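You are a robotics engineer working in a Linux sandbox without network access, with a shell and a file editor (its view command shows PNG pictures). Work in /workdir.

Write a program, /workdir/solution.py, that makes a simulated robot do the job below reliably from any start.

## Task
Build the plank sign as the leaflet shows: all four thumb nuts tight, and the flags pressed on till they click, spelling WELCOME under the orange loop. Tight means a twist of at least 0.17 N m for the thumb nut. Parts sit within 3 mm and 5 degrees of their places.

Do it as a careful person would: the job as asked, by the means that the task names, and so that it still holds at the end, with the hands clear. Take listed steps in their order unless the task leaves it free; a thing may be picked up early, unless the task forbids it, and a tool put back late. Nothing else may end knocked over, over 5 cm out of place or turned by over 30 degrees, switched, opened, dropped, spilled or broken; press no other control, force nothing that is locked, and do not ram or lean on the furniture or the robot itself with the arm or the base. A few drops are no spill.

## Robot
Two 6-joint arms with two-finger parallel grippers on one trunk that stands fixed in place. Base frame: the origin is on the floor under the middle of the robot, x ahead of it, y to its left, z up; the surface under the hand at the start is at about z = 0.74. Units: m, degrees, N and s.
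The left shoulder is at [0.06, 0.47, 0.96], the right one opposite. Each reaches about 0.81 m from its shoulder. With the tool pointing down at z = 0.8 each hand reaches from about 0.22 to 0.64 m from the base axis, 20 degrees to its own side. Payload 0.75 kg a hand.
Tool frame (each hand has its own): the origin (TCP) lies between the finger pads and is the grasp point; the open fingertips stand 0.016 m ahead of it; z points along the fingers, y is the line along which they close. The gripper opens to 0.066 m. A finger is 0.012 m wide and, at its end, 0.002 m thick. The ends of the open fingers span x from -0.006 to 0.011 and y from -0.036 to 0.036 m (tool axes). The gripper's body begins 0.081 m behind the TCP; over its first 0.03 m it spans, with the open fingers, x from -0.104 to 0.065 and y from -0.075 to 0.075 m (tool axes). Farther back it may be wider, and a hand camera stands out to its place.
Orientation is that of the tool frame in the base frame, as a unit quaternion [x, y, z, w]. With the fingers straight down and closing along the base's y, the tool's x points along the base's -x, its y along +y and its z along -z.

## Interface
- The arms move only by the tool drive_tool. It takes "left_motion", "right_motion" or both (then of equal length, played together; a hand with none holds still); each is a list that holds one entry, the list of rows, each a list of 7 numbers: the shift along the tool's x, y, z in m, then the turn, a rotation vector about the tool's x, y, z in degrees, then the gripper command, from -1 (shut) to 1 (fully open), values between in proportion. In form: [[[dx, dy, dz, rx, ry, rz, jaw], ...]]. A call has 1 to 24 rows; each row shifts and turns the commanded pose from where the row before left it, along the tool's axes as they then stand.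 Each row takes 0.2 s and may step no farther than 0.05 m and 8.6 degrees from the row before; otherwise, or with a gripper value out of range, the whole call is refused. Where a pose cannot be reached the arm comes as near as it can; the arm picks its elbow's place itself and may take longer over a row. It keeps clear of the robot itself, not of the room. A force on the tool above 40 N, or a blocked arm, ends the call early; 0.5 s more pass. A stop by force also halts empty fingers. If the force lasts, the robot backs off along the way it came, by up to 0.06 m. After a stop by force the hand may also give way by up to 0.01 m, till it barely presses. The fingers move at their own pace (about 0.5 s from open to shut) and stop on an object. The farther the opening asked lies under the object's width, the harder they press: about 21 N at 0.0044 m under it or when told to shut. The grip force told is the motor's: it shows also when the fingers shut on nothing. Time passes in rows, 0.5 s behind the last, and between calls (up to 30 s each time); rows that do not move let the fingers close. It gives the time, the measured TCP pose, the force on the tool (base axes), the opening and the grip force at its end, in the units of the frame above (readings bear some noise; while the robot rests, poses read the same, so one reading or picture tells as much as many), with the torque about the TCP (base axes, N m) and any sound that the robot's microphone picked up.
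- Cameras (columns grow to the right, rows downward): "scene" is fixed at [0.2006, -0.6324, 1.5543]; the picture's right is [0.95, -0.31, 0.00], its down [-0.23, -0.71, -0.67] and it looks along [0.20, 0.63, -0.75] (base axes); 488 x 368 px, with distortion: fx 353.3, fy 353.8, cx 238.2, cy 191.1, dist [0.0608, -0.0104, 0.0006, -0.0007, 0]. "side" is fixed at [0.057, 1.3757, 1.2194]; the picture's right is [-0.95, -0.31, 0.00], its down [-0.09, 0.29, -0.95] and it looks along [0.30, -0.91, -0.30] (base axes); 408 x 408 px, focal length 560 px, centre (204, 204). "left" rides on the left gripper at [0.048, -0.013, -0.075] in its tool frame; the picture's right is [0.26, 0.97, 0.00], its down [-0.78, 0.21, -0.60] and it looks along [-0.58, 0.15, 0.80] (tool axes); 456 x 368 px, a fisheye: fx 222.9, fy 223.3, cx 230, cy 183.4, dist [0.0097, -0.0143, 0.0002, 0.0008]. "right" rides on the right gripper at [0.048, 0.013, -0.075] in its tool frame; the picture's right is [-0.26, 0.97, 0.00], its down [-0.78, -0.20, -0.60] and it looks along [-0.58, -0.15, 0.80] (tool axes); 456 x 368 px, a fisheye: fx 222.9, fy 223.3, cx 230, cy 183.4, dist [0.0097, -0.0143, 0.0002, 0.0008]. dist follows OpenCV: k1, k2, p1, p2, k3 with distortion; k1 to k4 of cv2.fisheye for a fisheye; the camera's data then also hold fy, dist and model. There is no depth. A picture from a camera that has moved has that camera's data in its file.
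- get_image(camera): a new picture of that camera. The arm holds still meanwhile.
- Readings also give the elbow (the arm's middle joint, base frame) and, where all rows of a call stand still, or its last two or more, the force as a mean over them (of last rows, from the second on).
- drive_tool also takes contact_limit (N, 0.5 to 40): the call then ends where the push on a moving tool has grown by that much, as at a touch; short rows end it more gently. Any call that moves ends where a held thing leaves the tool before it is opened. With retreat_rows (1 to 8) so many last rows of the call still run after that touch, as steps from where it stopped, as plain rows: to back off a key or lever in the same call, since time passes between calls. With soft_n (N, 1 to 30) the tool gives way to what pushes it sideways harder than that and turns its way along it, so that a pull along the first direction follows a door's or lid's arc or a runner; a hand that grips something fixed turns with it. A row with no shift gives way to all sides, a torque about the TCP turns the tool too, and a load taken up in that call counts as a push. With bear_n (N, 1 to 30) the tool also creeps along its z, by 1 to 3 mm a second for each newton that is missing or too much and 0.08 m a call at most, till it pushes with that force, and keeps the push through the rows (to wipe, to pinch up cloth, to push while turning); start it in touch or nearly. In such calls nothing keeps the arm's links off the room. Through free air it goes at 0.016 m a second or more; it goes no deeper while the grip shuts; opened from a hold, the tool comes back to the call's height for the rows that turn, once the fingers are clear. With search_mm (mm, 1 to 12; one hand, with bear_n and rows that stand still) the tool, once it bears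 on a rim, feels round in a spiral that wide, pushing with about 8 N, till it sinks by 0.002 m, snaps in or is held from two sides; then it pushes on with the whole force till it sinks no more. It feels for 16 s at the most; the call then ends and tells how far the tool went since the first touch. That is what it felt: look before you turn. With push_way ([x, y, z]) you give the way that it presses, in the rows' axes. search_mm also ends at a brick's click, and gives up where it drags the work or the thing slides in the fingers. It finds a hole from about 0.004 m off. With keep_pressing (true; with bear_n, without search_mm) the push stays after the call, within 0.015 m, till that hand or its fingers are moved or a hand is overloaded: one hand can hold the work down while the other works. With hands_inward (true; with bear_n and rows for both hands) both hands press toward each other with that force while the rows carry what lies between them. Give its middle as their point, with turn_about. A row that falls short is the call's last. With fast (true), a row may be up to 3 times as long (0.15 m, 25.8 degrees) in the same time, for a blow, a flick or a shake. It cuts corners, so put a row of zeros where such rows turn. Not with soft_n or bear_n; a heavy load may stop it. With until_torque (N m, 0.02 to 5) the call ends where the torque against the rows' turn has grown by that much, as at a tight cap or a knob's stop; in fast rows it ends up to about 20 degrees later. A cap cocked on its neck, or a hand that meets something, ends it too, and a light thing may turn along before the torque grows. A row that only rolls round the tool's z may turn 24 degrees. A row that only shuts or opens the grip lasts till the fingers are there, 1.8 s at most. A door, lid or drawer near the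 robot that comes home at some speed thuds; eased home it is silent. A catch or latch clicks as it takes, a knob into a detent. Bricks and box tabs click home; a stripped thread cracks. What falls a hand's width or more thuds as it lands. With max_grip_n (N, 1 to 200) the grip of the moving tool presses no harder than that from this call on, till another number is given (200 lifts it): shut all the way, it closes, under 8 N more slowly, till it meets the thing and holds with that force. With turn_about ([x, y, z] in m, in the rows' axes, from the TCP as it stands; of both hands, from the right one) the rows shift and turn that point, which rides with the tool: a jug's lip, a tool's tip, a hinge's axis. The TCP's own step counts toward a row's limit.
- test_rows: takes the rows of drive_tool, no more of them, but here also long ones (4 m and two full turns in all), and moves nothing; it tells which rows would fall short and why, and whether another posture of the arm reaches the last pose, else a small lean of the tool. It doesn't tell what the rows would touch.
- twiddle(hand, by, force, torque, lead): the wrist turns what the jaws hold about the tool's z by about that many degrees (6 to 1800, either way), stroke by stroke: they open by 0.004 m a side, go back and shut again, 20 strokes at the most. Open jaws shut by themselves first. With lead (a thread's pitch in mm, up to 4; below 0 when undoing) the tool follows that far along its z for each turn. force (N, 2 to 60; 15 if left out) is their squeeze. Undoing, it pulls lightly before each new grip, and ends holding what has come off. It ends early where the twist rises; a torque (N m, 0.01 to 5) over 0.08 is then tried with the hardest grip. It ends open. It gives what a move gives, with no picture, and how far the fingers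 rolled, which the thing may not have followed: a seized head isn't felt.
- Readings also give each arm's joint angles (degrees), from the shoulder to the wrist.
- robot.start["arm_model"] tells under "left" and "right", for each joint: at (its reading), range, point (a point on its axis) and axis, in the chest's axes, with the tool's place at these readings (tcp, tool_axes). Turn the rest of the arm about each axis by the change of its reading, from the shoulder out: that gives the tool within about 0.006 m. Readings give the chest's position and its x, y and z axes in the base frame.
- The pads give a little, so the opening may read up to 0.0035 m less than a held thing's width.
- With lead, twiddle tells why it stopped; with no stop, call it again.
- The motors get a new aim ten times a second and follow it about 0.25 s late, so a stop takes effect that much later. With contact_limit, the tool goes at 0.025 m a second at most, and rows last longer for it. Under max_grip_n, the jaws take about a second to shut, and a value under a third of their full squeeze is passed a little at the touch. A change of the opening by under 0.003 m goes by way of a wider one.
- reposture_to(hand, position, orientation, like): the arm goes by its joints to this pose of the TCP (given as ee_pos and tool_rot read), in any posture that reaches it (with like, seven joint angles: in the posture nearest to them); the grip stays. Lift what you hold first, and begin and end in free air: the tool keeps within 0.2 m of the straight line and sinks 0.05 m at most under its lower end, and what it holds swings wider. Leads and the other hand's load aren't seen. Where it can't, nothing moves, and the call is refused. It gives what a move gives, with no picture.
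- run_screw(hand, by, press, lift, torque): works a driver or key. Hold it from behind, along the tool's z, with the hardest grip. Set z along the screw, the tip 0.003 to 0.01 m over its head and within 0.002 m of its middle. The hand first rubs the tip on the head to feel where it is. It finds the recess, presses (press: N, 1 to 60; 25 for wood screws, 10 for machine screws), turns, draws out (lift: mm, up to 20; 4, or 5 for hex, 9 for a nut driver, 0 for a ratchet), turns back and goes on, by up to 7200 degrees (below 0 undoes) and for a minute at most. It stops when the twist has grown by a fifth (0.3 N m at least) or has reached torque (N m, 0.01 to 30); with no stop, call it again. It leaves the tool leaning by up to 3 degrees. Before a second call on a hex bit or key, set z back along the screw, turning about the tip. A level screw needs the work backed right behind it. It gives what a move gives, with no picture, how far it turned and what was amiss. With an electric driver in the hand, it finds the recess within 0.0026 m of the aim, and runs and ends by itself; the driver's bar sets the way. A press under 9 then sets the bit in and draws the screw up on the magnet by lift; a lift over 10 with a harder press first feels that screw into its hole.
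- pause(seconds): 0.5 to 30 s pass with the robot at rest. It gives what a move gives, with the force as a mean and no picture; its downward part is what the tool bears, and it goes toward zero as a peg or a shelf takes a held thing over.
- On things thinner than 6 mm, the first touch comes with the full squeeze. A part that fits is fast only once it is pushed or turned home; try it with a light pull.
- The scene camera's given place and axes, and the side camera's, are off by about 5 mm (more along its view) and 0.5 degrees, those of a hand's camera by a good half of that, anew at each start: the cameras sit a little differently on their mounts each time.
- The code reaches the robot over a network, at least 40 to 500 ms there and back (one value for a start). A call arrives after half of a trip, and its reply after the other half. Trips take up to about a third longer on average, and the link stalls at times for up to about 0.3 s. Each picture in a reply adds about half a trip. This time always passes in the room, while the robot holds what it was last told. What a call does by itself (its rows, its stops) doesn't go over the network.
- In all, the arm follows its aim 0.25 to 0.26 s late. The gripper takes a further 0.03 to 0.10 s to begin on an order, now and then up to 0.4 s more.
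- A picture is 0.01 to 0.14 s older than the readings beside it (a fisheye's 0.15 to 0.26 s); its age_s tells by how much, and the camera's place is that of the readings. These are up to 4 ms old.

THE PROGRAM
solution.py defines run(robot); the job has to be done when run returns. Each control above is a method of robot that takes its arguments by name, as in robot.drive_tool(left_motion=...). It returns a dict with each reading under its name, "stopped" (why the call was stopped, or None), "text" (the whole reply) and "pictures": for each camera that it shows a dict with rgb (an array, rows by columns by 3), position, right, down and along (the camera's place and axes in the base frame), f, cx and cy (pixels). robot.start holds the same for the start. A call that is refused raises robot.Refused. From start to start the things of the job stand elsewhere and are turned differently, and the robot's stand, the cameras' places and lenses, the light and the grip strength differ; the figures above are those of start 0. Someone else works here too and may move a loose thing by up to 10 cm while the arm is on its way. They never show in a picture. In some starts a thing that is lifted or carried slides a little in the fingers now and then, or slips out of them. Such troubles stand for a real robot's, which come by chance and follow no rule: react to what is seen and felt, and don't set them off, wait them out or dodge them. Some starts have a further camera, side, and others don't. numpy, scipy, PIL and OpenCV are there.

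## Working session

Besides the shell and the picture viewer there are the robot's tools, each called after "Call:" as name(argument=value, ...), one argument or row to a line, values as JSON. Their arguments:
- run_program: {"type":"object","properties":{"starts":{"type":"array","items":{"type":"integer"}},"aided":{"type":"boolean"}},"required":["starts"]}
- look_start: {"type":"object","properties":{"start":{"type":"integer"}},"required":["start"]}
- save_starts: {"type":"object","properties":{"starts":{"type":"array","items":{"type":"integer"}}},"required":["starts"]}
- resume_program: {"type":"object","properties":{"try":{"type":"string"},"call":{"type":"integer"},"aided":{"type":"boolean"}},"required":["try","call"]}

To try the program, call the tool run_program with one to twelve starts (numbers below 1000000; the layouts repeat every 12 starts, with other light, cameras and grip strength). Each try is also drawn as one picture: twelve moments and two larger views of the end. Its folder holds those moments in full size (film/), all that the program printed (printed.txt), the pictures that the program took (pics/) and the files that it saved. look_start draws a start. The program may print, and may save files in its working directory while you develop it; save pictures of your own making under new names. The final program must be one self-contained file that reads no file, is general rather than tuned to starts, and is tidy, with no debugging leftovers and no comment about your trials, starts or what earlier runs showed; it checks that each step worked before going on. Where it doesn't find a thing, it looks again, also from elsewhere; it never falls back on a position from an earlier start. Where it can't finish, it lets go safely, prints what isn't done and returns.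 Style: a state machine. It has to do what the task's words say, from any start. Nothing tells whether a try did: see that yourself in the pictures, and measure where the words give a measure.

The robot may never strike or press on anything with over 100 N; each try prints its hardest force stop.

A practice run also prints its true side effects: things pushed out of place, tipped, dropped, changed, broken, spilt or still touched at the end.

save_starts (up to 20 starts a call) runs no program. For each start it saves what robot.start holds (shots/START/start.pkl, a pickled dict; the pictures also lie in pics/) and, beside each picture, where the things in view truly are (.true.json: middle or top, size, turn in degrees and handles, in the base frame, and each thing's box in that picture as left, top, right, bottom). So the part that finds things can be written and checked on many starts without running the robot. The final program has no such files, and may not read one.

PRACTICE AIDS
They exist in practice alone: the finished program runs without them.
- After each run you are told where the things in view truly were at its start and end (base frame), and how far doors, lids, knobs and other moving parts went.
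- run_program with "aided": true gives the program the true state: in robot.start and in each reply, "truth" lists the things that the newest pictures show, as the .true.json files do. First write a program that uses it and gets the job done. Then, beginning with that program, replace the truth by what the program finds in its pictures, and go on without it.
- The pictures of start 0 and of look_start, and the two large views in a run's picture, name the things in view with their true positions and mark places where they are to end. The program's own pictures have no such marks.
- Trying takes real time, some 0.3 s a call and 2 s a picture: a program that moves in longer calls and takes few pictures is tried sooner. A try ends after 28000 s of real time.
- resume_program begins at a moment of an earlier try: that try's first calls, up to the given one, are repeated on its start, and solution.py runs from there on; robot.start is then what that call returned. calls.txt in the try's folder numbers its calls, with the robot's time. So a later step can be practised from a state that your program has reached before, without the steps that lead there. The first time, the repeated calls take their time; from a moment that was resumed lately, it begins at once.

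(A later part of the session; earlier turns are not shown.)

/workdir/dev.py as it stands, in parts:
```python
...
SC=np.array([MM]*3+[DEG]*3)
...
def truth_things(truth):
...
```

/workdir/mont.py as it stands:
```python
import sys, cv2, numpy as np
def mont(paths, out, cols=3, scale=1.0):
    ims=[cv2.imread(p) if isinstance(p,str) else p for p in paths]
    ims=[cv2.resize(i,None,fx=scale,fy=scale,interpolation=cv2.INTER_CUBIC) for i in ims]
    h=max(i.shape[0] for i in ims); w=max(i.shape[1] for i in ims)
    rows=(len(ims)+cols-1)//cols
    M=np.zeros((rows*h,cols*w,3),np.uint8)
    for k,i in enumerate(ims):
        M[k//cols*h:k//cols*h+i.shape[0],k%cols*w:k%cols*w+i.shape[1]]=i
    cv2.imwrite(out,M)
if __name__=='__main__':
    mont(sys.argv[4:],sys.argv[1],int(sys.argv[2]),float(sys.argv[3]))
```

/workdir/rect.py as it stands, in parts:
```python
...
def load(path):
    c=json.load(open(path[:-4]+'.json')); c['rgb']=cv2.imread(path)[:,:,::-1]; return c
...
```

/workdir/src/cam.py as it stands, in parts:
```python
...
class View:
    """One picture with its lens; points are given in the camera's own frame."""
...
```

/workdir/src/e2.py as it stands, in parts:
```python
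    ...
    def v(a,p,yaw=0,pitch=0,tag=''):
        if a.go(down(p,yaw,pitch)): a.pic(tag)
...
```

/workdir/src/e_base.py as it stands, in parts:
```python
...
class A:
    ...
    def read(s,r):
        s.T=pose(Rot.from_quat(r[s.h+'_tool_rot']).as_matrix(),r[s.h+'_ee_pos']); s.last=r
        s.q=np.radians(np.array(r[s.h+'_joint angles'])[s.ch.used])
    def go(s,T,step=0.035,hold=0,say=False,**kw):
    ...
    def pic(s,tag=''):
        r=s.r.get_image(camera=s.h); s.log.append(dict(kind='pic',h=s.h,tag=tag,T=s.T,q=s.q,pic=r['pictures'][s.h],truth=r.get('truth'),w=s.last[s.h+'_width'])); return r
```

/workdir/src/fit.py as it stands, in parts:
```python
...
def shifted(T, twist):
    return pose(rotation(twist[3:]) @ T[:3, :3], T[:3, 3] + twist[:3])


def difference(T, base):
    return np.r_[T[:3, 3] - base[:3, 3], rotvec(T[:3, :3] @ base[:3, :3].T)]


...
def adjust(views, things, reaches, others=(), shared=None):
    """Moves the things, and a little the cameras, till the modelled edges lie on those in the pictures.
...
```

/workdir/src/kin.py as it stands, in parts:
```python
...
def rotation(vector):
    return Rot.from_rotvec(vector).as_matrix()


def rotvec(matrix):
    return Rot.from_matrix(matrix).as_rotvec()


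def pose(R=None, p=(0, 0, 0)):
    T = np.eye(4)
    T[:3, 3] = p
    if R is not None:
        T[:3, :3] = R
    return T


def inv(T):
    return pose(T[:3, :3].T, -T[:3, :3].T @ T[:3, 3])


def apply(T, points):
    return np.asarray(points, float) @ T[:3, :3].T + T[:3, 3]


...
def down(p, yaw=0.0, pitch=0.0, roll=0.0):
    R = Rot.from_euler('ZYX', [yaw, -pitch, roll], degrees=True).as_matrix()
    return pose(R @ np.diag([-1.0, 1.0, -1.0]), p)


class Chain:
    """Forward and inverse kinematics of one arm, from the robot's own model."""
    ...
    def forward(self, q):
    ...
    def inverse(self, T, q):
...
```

```bash
cd /workdir; grep -A21 "^7 right" v/o2.txt | tail -19 | cut -c1-130; grep -A22 "^8 right" v/o2.txt | tail -20 | cut -c1-130; cat > cal3.py <<'E'
from dev import *
def gravity(ch,q):
    T,J=ch.forward(q)
    # joint points and axes now
    M=np.eye(4); pts=[];ax=[]
    for R,p,a in zip(rotation(ch.axis*(q-ch.at)[:,None]),ch.point,ch.axis):
        pts.append(apply(M,p)); ax.append(M[:3,:3]@a); M=M@pose(R,p-R@p)
    pts=np.array(pts); ax=np.array(ax)
    masses=[(1,(pts[1]+pts[2])/2,.8),(2,(pts[2]+pts[3])/2,.5),(3,(pts[3]+pts[4])/2,.4),(4,pts[5],.15),(5,apply(T,[0.005,0,-.09]),.5)]
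    tau=np.zeros(6)
    for link,c,m in masses:
        for j in range(link+1): tau[j]+=ax[j]@np.cross(c-pts[j],[0,0,-9.81*m])
    return tau,J,T
for model in ('J','J+m','J+m+g','J+m+g+s','J+m+g+b','J+m+g+b+s'):
  tot=[]
  for st in (0,2,4,7,8):
    S=pickle.load(open(f'runs/005_start{st}/log.pkl','rb'))[0]['start']
    ch=Chain(S['arm_model']['left'],np.array(S['chest position']))
    A=[];b=[];W=[]
    for raw,tool,q,err,right in pickle.load(open(f'v/cal{st}.pkl','rb')):
        if right: continue
        tau,J,T=gravity(ch,q); R=raw[:3,:3]; Z=np.zeros((3,3))
        G=[J*3*DEG]
        if 'm' in model: G+=[np.r_[R,Z]*3*MM,np.r_[Z,R]*.5*DEG, np.r_[np.eye(3),Z]*1*MM]
        if '+g' in model: G+=[(J*tau/np.array([1,4,2,.5,.5,.1]))[:,1:5]*1*DEG]
        if '+s' in model: G+=[(J*np.sin(q))*2*DEG,(J*np.cos(q))*2*DEG]
        if '+b' in model: G+=[(J*np.tanh(tau/.03))[:,3:5]*.5*DEG]
        A.append(np.hstack(G)); b.append(difference(tool,raw)); W.append(1/np.hypot(err,SC*[.15,.15,.15,.04,.04,.04]))
    A=np.vstack(A); b=np.concatenate(b); W=np.concatenate(W)
    H=(A*W[:,None]).T@(A*W[:,None])+np.eye(A.shape[1]); x=np.linalg.solve(H,(A*W[:,None]).T@(b*W))
    r=(b-A@x).reshape(-1,6)/SC; tot.append(r)
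    if model in('J+m+g','J+m+g+b'): print(st,x[:6]*3,x[6:9]*3,x[9:12]*.5,x[15:])
  print(model,np.vstack(tot).std(0))
E
python3 cal3.py
```

```text
[36. 10. 95.] [49. 36. 59.  5. 99. 19.] [-0.51  0.46  3.96  3.61 -4.37 -1.67] [0.24 0.04 0.06] 0.12
[43. 27. 89.] [ 30.  29.  82.  -4.  84. -14.] [-0.13 -5.29  5.12  4.47 -2.24 -3.29] [0.16 0.04 0.06] 0.11
[43. 27. 83.] [ 28.  25. 100.   0.  56. -62.] [ 1.35  1.98  3.56  4.22 -1.31 -4.03] [0.16 0.04 0.06] 0.1
[43. 27. 84.] [ 24.  17. 116.  15.  29. -33.] [-6.2  -3.71 -0.92  4.39 -1.28 -6.2 ] [0.14 0.04 0.05] 0.11
[43. 31. 84.] [ 23.  21. 106.   1.  53.  67.] [ 1.37 -4.71  2.62  4.69 -1.55 -5.91] [0.18 0.05 0.05] 0.11
[43. 41. 87.] [  9.  14. 110.   1.  58.  98.] [ 3.32 -6.18  2.67  5.4  -0.17 -5.31] [0.15 0.06 0.07] 0.11
[43. 41. 90.] [ 8. 19. 97.  3. 79.  8.] [-0.06  0.96  4.59  5.14 -1.15 -3.07] [0.15 0.06 0.06] 0.12
[52. 41. 84.] [ 7. 31. 87.  1. 62.  7.] [-4.79 -2.71  6.64  5.02  0.58 -4.09] [0.14 0.05 0.09] 0.11
[43. 40. 82.] [ 10.  20. 113.   1.  48.   9.] [ 4.61 -2.27  5.68  4.37 -0.59 -5.09] [0.13 0.04 0.04] 0.12
[31. 41. 82.] [ 14.   4. 139.   1.  38.  12.] [ 3.26 -1.88  4.48  3.64 -0.7  -5.62] [0.15 0.05 0.04] 0.12
[33. 53. 84.] [-14.   3. 135.   1.  43. -15.] [-4.1  -5.31  2.95  3.5   0.85 -5.57] [0.22 0.07 0.05] 0.11
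[43. 41. 85.] [  9.  15. 113.   1.  52. -81.] [-1.55  4.52  3.66  4.   -0.27 -3.94] [0.14 0.03 0.05] 0.12
[43. 41. 85.] [   9.   15.  113.    1.   52. -161.] [ 4.64  1.03  4.55  4.39  0.2  -3.92] [0.14 0.04 0.05] 0.12
[ 33. -42.  93.] [  9.  -0. 118.   3.  77.   7.] [ 1.34 -3.81 -1.14 -3.62 -0.79  3.27] [0.89 0.7  0.69] 0.09
[ 50. -36.  93.] [12. 32. 70.  4. 93. 12.] [ 1.19 -3.53 -1.97 -4.18 -0.06  0.97] [1.95 0.66 0.67] 0.07
[ 32. -15.  93.] [50. 24. 83.  3. 88.  9.] [ 8.92 -4.13 -5.23 -3.38 -2.9   0.8 ] [0.35 0.08 0.12] 0.09
[32. -0. 90.] [61. 40. 59. -0. 81. 21.] [ 2.71 -1.55 -2.94 -2.73 -3.18  1.56] [0.39 0.08 0.1 ] 0.08
[ 32. -15.  81.] [ 51.  25. 105.  -0.  51. -39.] [-1.41 -6.49  1.38 -2.44 -2.92  2.8 ] [0.58 0.05 0.07] 0.08
[ 45. -25.  82.] [29. 29. 95.  0. 55. 74.] [ 4.57 -3.16 -0.08 -2.32 -0.76  2.62] [1.97 0.5  0.56] 0.07
[36. 10. 96.] [49. 36. 58.  5. 99. 19.] [ 5.55 -3.81 -6.57  2.58 -3.57 -3.07] [0.2  0.04 0.06] 0.1
[42.  8. 90.] [ 46.  56.  31.   1. 108.   2.] [ 4.49 -3.78 -7.82  2.85 -3.43 -2.51] [0.17 0.04 0.06] 0.09
[42.  8. 83.] [ 47.  44.  66.   0.  71. -43.] [ 5.15 -6.68 -4.93  3.21 -2.64 -4.65] [0.27 0.05 0.09] 0.07
[42.  9. 83.] [46. 32. 90.  0. 39.  1.] [ 1.95 -8.46 -3.5   3.19 -3.3  -5.31] [0.17 0.04 0.06] 0.08
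[42. 13. 84.] [44. 36. 78.  0. 65. 88.] [ 3.34  0.42 -5.57  3.01 -3.38 -4.97] [0.18 0.04 0.06] 0.08
[43. 30. 87.] [ 25.  18. 102.   1.  60. 114.] [ 1.01 -0.12 -2.8   3.94 -2.18 -5.45] [0.15 0.06 0.07] 0.09
[43. 30. 90.] [22. 24. 90.  7. 81. 20.] [ 4.49  3.44 -4.54  3.41 -1.93 -4.26] [0.15 0.05 0.07] 0.1
[52. 30. 84.] [20. 36. 79.  1. 66. 19.] [ 3.29  0.98 -1.21  3.71 -1.39 -4.69] [0.15 0.04 0.09] 0.09
[43. 30. 81.] [ 25.  25. 105.   1.  51.  24.] [ 8.2  -0.38 -2.15  3.24 -1.86 -5.53] [0.14 0.05 0.04] 0.1
[31. 30. 82.] [ 34.  10. 130.   1.  41.  33.] [ 6.26 -0.64 -2.52  2.48 -2.02 -6.  ] [0.16 0.05 0.04] 0.1
[33. 43. 84.] [  9.   2. 135.   2.  43.   7.] [ 4.93  2.54 -2.12  2.8  -1.09 -5.87] [0.22 0.08 0.05] 0.09
[43. 30. 85.] [ 24.  20. 105.   1.  55. -65.] [ 2.98 -2.87 -2.45  3.34 -2.01 -5.13] [0.15 0.03 0.05] 0.1
[42. 30. 85.] [  24.   20.  105.    1.   55. -146.] [ 0.17 -3.74 -2.58  3.61 -2.2  -4.56] [0.14 0.04 0.06] 0.09
[ 33. -42.  93.] [  9.  -1. 118.   2.  77.   8.] [ 0.74 -2.43  3.71 -1.32 -0.54  1.87] [0.45 0.16 0.09] 0.09
[ 50. -36.  93.] [12. 32. 70.  3. 93. 12.] [-2.87 -0.88  2.92 -1.73 -0.73  1.17] [0.28 0.15 0.13] 0.08
[ 32. -15.  93.] [50. 24. 83.  2. 88. 10.] [ 2.75 -2.52  1.55 -0.87 -1.03  0.77] [0.33 0.05 0.1 ] 0.09
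[32. -0. 90.] [61. 41. 59. -0. 81. 21.] [-1.72 -4.39  2.74 -0.82 -1.24  1.18] [0.24 0.04 0.06] 0.09
[ 32. -15.  81.] [ 51.  26. 104.  -1.  52. -38.] [-1.22  2.64  3.72 -0.74 -1.28  1.43] [0.21 0.03 0.06] 0.09
[ 45. -25.  82.] [29. 30. 95. -0. 55. 74.] [ 0.73 -0.96  3.88 -1.06 -0.59  1.92] [0.19 0.08 0.1 ] 0.08
[ 55. -15.  83.] [34. 39. 79. -3. 37.  6.] [-8.44 -2.6   5.92 -2.34  0.45  2.7 ] [0.83 0.2  0.35] 0.09
J [2.19 2.35 1.29 0.28 0.29 0.36]
J+m [1.44 1.19 1.17 0.22 0.25 0.35]
0 [ 0.03  0.11 -0.55 -0.11 -0.43  3.07] [-0.76 -0.72 -1.15] [-0.11 -0.03 -0.13] [ 0.13 -0.07  0.36 -0.18]
2 [ 0.61  0.33  0.06 -2.48 -0.26 -3.68] [-2.29  0.12 -3.13] [0.09 0.17 0.14] [ 0.08 -0.44 -0.42 -0.13]
4 [ 0.44 -1.4   0.15 -2.03  2.02  1.28] [-1.06  2.31 -1.48] [ 0.18 -0.03 -0.27] [ 0.93 -0.93  0.34 -0.06]
7 [ 1.61  1.32 -3.27 -5.51  0.77  0.52] [ 4.23 -2.02 -3.84] [ 0.02 -0.12  0.15] [-0.82  2.11  6.08  1.29]
8 [ 1.31 -0.52 -0.37 -4.77  0.19 -1.3 ] [-2.77  1.72  2.11] [ 0.05  0.02 -0.03] [ 0.52 -0.25 -0.55  0.6 ]
J+m+g [1.28 1.1  1.07 0.2  0.22 0.33]
J+m+g+s [0.9  0.99 0.82 0.17 0.22 0.23]
0 [ 0.04  0.13 -0.67 -0.11 -0.43  3.08] [-0.84 -0.73 -1.28] [-0.1  -0.05 -0.12] [ 0.11  0.01  0.94  0.08 -0.14 -0.21]
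2 [ 0.62  0.32 -0.   -2.48 -0.27 -3.68] [-2.31  0.1  -3.12] [0.1  0.16 0.14] [ 0.07 -0.38 -0.58  0.06  0.05 -0.14]
4 [ 0.44 -1.32  0.46 -2.01  1.96  1.25] [-0.72  2.32 -1.37] [ 0.18  0.07 -0.3 ] [ 0.93 -1.13 -1.54 -1.05  0.52  0.78]
7 [ 1.61  1.09 -3.28 -5.49  0.71  0.55] [ 4.62 -2.08 -3.38] [ 0.03 -0.01  0.16] [-0.78  2.26 -3.12  1.56  2.11 -0.09]
8 [ 1.31 -0.54 -0.42 -4.75  0.16 -1.3 ] [-2.67  1.67  2.25] [ 0.06  0.05 -0.03] [ 0.51 -0.19 -2.01  0.77  0.5  -0.11]
J+m+g+b [1.26 1.09 1.07 0.2  0.21 0.31]
J+m+g+b+s [0.91 0.98 0.81 0.16 0.21 0.23]
```

```bash
cd /workdir; cat > cal4.py <<'E'
exec(open('cal3.py').read().split('for model in')[0])
from scipy.optimize import least_squares
def moves(st):
    log=pickle.load(open(f'runs/005_start{st}/log.pkl','rb')); out=[]; last=None
    for l in log:
        if l.get('h')!='left': continue
        if l['kind']=='move': last=l
        else: out.append(last)
    return out
for model in ('','g','b','f','gb','gs','gl','gbl','gbls'):
  tot=[]
  for st in (0,2,4,7,8):
    S=pickle.load(open(f'runs/005_start{st}/log.pkl','rb'))[0]['start']
    ch=Chain(S['arm_model']['left'],np.array(S['chest position']))
    D=[d for d in pickle.load(open(f'v/cal{st}.pkl','rb')) if not d[4]]; mv=moves(st)
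    qs=[ch.inverse(d[0],d[2]) for d in D]; taus=[gravity(ch,q)[0]/np.array([1,4,2,.5,.5,.1]) for q in qs]
    sg=[];prev=ch.at
    for q in qs:
        T=ch.forward(q)[0]; P=ch.forward(prev)[0]; back=ch.inverse(shifted(T,difference(P,T)*.15),q); sg.append(np.tanh((q-back)/(.3*DEG))); prev=q
    def res(x,pr=True):
        r=[]
        for d,q,tau,s,m in zip(D,qs,taus,sg,mv):
            dq=x[:6]*3*DEG
            if 'g' in model: dq=dq+x[15:21]*tau*DEG
            if 'b' in model: dq=dq+x[21:27]*s*.5*DEG
            if 's' in model: dq=dq+(x[27:33]*np.sin(q)+x[33:39]*np.cos(q))*DEG
            if 'l' in model: dq=dq+x[39:45]*(q-ch.at)*DEG
            if 'f' in model:
                dq=dq+x[21:27]*(ch.forward(q)[1].T@np.r_[m['F'],m['M']])/np.array([2,3,2,.5,.5,.1])*.5*DEG
            T=ch.forward(q+dq)[0]@pose(rotation(x[9:12]*.5*DEG),x[6:9]*3*MM); T[:3,3]+=x[12:15]*2*MM
            e=difference(d[1],T); r.append(e/np.hypot(d[3],SC*[.15,.15,.15,.04,.04,.04]) if pr else e/SC)
        return np.r_[np.concatenate(r),x] if pr else np.array(r)
    x=least_squares(res,np.zeros(45),max_nfev=6).x; tot.append(res(x,False))
    if model in('gb','gbl'): print(st,x[:6]*3,x[6:9]*3,x[9:12]*.5,x[12:15]*2,'g',x[16:20],'b',x[21:27]*.5,'l',x[39:45])
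  print(model,np.vstack(tot).std(0),[t.std(0)[:3].mean().round(2) for t in tot])
E
python3 cal4.py | sed 's/np.float64//g'
```

```text
 [1.4  1.15 1.2  0.22 0.25 0.35] [(0.54), (0.54), (1.37), (1.93), (1.12)]
g [1.22 1.07 1.07 0.19 0.2  0.33] [(0.55), (0.5), (1.24), (1.64), (1.06)]
b [1.09 0.76 1.19 0.2  0.23 0.2 ] [(0.52), (0.44), (1.23), (1.46), (0.96)]
f [1.32 1.05 1.21 0.22 0.26 0.31] [(0.52), (0.45), (1.32), (1.85), (1.09)]
0 [ 0.05 -0.   -0.46 -0.13 -0.34  3.13] [-0.81 -0.77 -2.06] [-0.12 -0.05 -0.09] [-5.05  0.57 -3.64] g [ 0.21 -0.2  -0.73 -0.27] b [-0.02 -0.03 -0.03 -0.12  0.   -0.03] l [0. 0. 0. 0. 0. 0.]
2 [ 0.53  0.4  -0.38 -2.48 -0.35 -3.8 ] [-2.29  0.43 -2.69] [0.09 0.16 0.11] [-2.98 -2.48 -0.4 ] g [ 0.04 -0.12 -0.39 -0.07] b [ 0.01  0.01  0.08 -0.02  0.06  0.  ] l [0. 0. 0. 0. 0. 0.]
4 [ 0.39 -2.25  0.68 -1.97  2.56  1.36] [-1.28  2.34 -4.47] [ 0.13 -0.05 -0.04] [  0.68  -1.2  -11.6 ] g [ 1.21 -1.37 -0.36  0.14] b [-0.13 -0.05 -0.15 -0.17 -0.01 -0.16] l [0. 0. 0. 0. 0. 0.]
7 [ 1.57  0.08 -2.23 -5.43  1.04  0.14] [ 3.28 -2.23 -4.85] [-0.11 -0.28 -0.  ] [ 3.07 -5.68 -3.52] g [-0.28  1.63  1.72  1.08] b [-0.34 -0.23 -0.33 -0.28 -0.24 -0.46] l [0. 0. 0. 0. 0. 0.]
8 [ 1.34 -0.8   0.14 -4.79 -0.03 -1.25] [-2.92  2.06  0.48] [ 0.05 -0.02  0.03] [-1.89 -3.93 -2.98] g [ 0.67 -0.42 -0.88  0.4 ] b [-0.12 -0.19 -0.28 -0.08 -0.14 -0.13] l [0. 0. 0. 0. 0. 0.]
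gb [0.99 0.7  1.09 0.18 0.19 0.19] [(0.51), (0.44), (1.07), (1.33), (0.9)]
gs [0.92 0.97 0.83 0.16 0.21 0.24] [(0.46), (0.39), (0.78), (1.43), (0.94)]
gl [1.22 1.04 0.94 0.16 0.2  0.22] [(0.5), (0.47), (1.14), (1.6), (1.0)]
0 [ 0.33 -1.02 -0.02 -0.16 -0.69  3.16] [-0.78 -0.73 -2.04] [-0.1  -0.07 -0.09] [-2.59  0.1  -4.92] g [ 0.62 -0.1  -0.66 -0.93] b [ 0.   -0.04 -0.03 -0.07  0.02 -0.02] l [ 0.38 -0.54 -0.15 -0.39 -0.6  -0.01]
2 [ 0.64 -1.93  0.68 -2.49 -0.32 -3.83] [-2.27  0.44 -2.87] [0.09 0.16 0.11] [-2.11 -2.94 -2.52] g [ 1.31 -0.66 -0.5  -0.25] b [ 0.03 -0.01  0.08 -0.01  0.06  0.05] l [ 0.18 -1.57 -0.2   0.11 -0.22 -0.06]
4 [ 0.34  1.47  2.23 -1.98  1.43  1.35] [-1.18  2.39 -2.  ] [ 0.15 -0.08 -0.04] [ 0.73 -1.57  0.05] g [-0.6  -1.89 -0.34  1.58] b [-0.13 -0.09 -0.16 -0.18  0.02 -0.15] l [-0.04  0.81 -0.82 -0.3   0.67 -0.01]
7 [ 1.67 -1.54 -2.39 -5.46  1.15  0.07] [ 3.01 -2.25 -4.82] [-0.07 -0.35 -0.  ] [ 3.16 -5.12 -5.3 ] g [ 0.9   1.58 -1.02  0.44] b [-0.32 -0.25 -0.35 -0.26 -0.26 -0.27] l [-0.02 -1.33  0.19 -3.27 -0.34 -0.24]
8 [ 1.74 -0.97  0.99 -4.9  -0.67 -1.3 ] [-2.64  2.16  2.02] [ 0.1  -0.05  0.04] [ 1.23 -5.35 -2.16] g [ 0.4  -0.23 -0.99 -0.  ] b [-0.06 -0.2  -0.26 -0.03 -0.11  0.07] l [ 0.57  0.2  -0.32  1.11 -0.51 -0.23]
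gbl [0.99 0.65 0.99 0.15 0.19 0.14] [(0.47), (0.4), (0.96), (1.31), (0.87)]
gbls [0.67 0.61 0.84 0.14 0.18 0.12] [(0.4), (0.31), (0.56), (1.12), (0.78)]
```

```bash
cd /workdir; cat > src/e3.py <<'E'
def run(robot):
    log=[]; L=A(robot,'left',log); R=A(robot,'right',log)
    log.append(dict(kind='start',start=robot.start))
    H=down([0.42,0.41,0.85],0)
    q0=L.ch.inverse(H,L.q)
    def centre(tag):
        for a in (2,-1.6,1.3,-1,.8,-.6,.45,-.3,.2,-.1,0):
            L.go(L.ch.forward(q0+np.radians(a)*np.array([.5,1,-1,1,1,1]))[0])
        log[-1]['tag']=tag; print(tag,np.degrees(L.q-q0).round(2),(L.T[:3,3]-H[:3,3]).round(4),np.degrees(rotvec(L.T[:3,:3]@H[:3,:3].T)).round(2))
    L.go(H); centre('a')
    for j in range(6):
        for a in (2,1.5,1,.5,0,-.5,-1,-.5,0,.5,1):
            q=q0.copy(); q[j]+=np.radians(a)*(1 if j<3 else 1.3)
            L.go(L.ch.forward(q)[0]); L.pic('hyst'); log[-1]['j']=j; log[-1]['qc']=q
        L.go(H)
    centre('b')
    L.go(down([0.42,0.2,0.9],-90)); L.go(down([0.52,0.5,0.9],90)); L.go(H); centre('c')
    L.go(down([0.42,0.2,0.9],0)); L.go(down([0.3,0.5,0.9],0)); L.go(H); centre('d')
    for i in range(5):
        L.go(down([0.42,0.3,0.9],0),step=.049); L.go(H,step=.01)
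    centre('e')
    r=robot.test_rows(left_motion=[[[-0.4,0,0,0,0,0,1]]]); print({k:v for k,v in r.items() if k not in('truth','pictures')})
    r=robot.drive_tool(left_motion=[[[-0.04,0,-0.01,0,0,0,1]]*8]); print(r['text'][:700])
    pickle.dump(log,open('log.pkl','wb'))
E
cat src/kin.py src/e_base.py src/e3.py > solution.py
```

```text
(no output)
```

Call:
run_program(
  starts=[7],
  aided=true,
)

```text
start 7: the program ran to its end; ended at 149 s after 212 calls; force stops 0; side effects: none; picture: runs/006_start7/film.png
truly, at the start (base frame, m): sign backing board middle [0.495, 0.194, 0.758], turned -179.0 degrees; purple plank middle [0.43, 0.409, 0.76], turned 2.0 degrees; black plank middle [0.436, 0.478, 0.764], turned 2.0 degrees; green plank middle [0.432, 0.341, 0.76], turned 2.0 degrees; end strap middle [0.351, 0.537, 0.758], turned -88.0 degrees; end strap middle [0.511, 0.542, 0.758], turned -88.0 degrees; thumb nut middle [0.634, -0.086, 0.746], turned 24.0 degrees; thumb nut middle [0.382, -0.057, 0.746], turned -37.0 degrees; thumb nut middle [0.603, -0.038, 0.746], turned 153.0 degrees; thumb nut middle [0.412, -0.348, 0.746], turned 179.0 degrees; orange letter flag middle [0.483, 0.063, 0.746], turned 158.0 degrees; cream letter flag middle [0.285, -0.009, 0.746], turned 164.0 degrees; purple letter flag middle [0.457, -0.035, 0.746], turned -74.0 degrees; green letter flag middle [0.364, 0.064, 0.746], turned 172.0 degrees; yellow letter flag middle [0.27, -0.351, 0.746], turned -24.0 degrees; pink letter flag middle [0.378, -0.418, 0.746], turned -129.0 degrees
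truly, at the end (base frame, m): sign backing board middle [0.495, 0.194, 0.758], turned -179.0 degrees; purple plank middle [0.43, 0.409, 0.76], turned 2.0 degrees; black plank middle [0.436, 0.478, 0.764], turned 2.0 degrees; green plank middle [0.432, 0.341, 0.76], turned 2.0 degrees; end strap middle [0.351, 0.537, 0.758], turned -88.0 degrees; end strap middle [0.511, 0.542, 0.758], turned -88.0 degrees; thumb nut middle [0.634, -0.086, 0.746], turned 24.0 degrees; thumb nut middle [0.382, -0.057, 0.746], turned -37.0 degrees; thumb nut middle [0.603, -0.038, 0.746], turned 153.0 degrees; thumb nut middle [0.412, -0.348, 0.746], turned 179.0 degrees; orange letter flag middle [0.483, 0.063, 0.746], turned 158.0 degrees; cream letter flag middle [0.285, -0.009, 0.746], turned 164.0 degrees; purple letter flag middle [0.457, -0.035, 0.746], turned -74.0 degrees; green letter flag middle [0.364, 0.064, 0.746], turned 172.0 degrees; yellow letter flag middle [0.27, -0.351, 0.746], turned -24.0 degrees; pink letter flag middle [0.378, -0.418, 0.746], turned -129.0 degrees
a [ 0.04  0.59 -0.12  1.    0.09 -0.71] [-0.0008 -0.0029 -0.0027] [-0.69  0.57 -0.23]
b [ 0.14  0.39  0.08  0.7  -0.01  0.09] [-0.0019 -0.003  -0.0026] [-0.46  0.46  0.34]
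c [ 0.24  0.09  0.08  1.1  -0.01 -0.51] [-0.0015 -0.0044 -0.0013] [-0.8   0.46 -0.11]
d [ 0.24  0.19  0.08  1.2  -0.11 -0.51] [-0.0015 -0.0048 -0.0015] [-0.92  0.46  0.  ]
e [-0.16 -0.41  0.08  1.    0.39 -0.91] [-0.0015 -0.0011  0.0024] [-0.69  0.23 -0.11]
{'stopped': None, 'text': 'left hand would fall short: row 1 (row 1: joint 2 at its end (1 is at the shoulder); short by 0.165 m and 0.0 degrees; no clear posture reaches the last pose from here)', 'left hand would fall short': 'row 1 (row 1: joint 2 at its end (1 is at the shoulder); short by 0.165 m and 0.0 degrees; no clear posture reaches the last pose from here)'}
clock: 149.1
left_ee_pos: [0.6418, 0.4072, 0.905]
left_tool_rot: [0.001, 1.0, -0.007, -0.005]
left_contact_force: [-14.1, 1.5, -0.4]
left_wrist_torque: [0.04, -0.21, 0.05]
left_width: 0.066
left_gripper_force: 0.1
left_joint angles: [5.9, 61.9, 0.0, 17.4, 0.9, 101.3, 5.9]
left_elbow: [0.351, 0.44, 1.0489]
left hand out of reach, approached as far as the arm can: row 6 (row 6: the arm is stretched; short by 0.016 m and 0.0 degrees)
right_ee_pos: [0.3782, -0.1741, 0.979]
right_tool_rot: [-0.001, 1.0, -0.004, -0.007]
right_contact_force: [0.6, -0.1, 0.0]
right_wrist_torque: [-0.03, 0.01, -0.02]
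right_width: 0.066
right_gripper_force: 0.0
right_joint angles: [42.8, 16.4, 0.0, 83.6, 0.3, 80.9, 42
```

```bash
cd /workdir; cat > cal5.py <<'E'
from dev import *
class FA:
    def believed(s,T,q): return T
log=pickle.load(open(f'runs/006_start7/log.pkl','rb')); S=log[0]['start']
things=truth_things(S['truth'])[:6]
a=FA(); h='left'; ch=Chain(S['arm_model'][h],np.array(S['chest position']))
a.mount=a.nominal_mount=inv(ch.home)@View(S['pictures'][h]).T
vs=[]; L=[l for l in log if l['kind']=='pic']
for l in L:
    a.joints=l['q']; a.width=l['w']; v=View(l['pic'],a); vs.append(v); v.raw=v.reckoned; v.reckoned=shifted(v.raw,SC*[3,-1,4,4.5,-.5,-4.5]); v.spread=SC*[4,4,4,1,1,1]
    adjust([v],things[:6],(16,10,6,4,3))
    for t in things: t.local=t.expected.copy()
    v.reckoned=v.tool
adjust(vs,things,(4,3))
X=pose(rotation(np.radians([-.07,-.35,0])),np.array([3,-2.25,-4.8])*MM)
D=np.array([np.degrees(ch.inverse(v.tool@inv(X),l['q'])-ch.inverse(v.raw,l['q'])) for v,l in zip(vs,L)]); D-=D.mean(0)
for j in range(6):
    k=[i for i,l in enumerate(L) if l['j']==j]; q0=L[k[4]]['qc'][j]
    print(j,'cmd ',np.degrees([L[i]['qc'][j]-q0 for i in k])); print('  read',np.degrees([ch.inverse(vs[i].raw,L[i]['q'])[j]-q0 for i in k])); print('  t-r ',D[k,j], 'others sd',D[k].std(0))
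E
python3 cal5.py
```

```text
0 cmd  [ 2.   1.5  1.   0.5  0.  -0.5 -1.  -0.5  0.   0.5  1. ]
  read [ 1.88  1.84  1.49  0.92  0.51 -0.   -0.5  -0.49 -0.08  0.42  0.96]
  t-r  [-0.31  0.25  0.27  0.23  0.1   0.12  0.09 -0.14 -0.21 -0.07 -0.07] others sd [0.19 0.09 0.05 0.19 0.06 0.25]
1 cmd  [ 2.   1.5  1.   0.5  0.  -0.5 -1.  -0.5  0.   0.5  1. ]
  read [ 1.51  1.53  1.53  1.51  1.25  0.55  0.08 -0.04 -0.04 -0.02  0.37]
  t-r  [-0.37 -0.03 -0.02 -0.02  0.    0.18  0.17  0.02  0.01  0.   -0.1 ] others sd [0.08 0.14 0.03 0.13 0.04 0.15]
2 cmd  [ 2.   1.5  1.   0.5  0.  -0.5 -1.  -0.5  0.   0.5  1. ]
  read [ 1.96  2.    1.78  1.25  0.64  0.16 -0.3  -0.34 -0.15  0.21  0.63]
  t-r  [-0.33  0.04  0.03  0.11  0.16  0.19  0.19  0.05 -0.08 -0.05 -0.01] others sd [0.08 0.03 0.14 0.16 0.08 0.18]
3 cmd  [ 2.6   1.95  1.3   0.65  0.   -0.65 -1.3  -0.65  0.    0.65  1.3 ]
  read [ 3.27  3.11  2.79  1.64  0.91  0.71 -0.08  0.3   1.04  1.47  2.17]
  t-r  [-0.76 -0.13 -0.06  0.17  0.22  0.05  0.15  0.08 -0.23 -0.21 -0.26] others sd [0.07 0.02 0.07 0.27 0.09 0.17]
4 cmd  [ 2.6   1.95  1.3   0.65  0.   -0.65 -1.3  -0.65  0.    0.65  1.3 ]
  read [ 1.91  1.95  1.5   0.76  0.31 -0.55 -1.05 -1.09 -0.71  0.14  1.18]
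  t-r  [-0.33 -0.01  0.15  0.13  0.11  0.13  0.22  0.04 -0.   -0.   -0.15] others sd [0.01 0.03 0.03 0.07 0.15 0.1 ]
5 cmd  [ 2.6   1.95  1.3   0.65  0.   -0.65 -1.3  -0.65  0.    0.65  1.3 ]
  read [ 2.29  2.13  1.54  0.94  0.18 -0.51 -1.26 -0.89 -0.4   0.28  0.87]
  t-r  [ 0.09  0.21  0.19  0.11  0.19  0.25  0.04  0.01  0.09 -0.2  -0.12] others sd [0.03 0.03 0.04 0.04 0.04 0.13]
```

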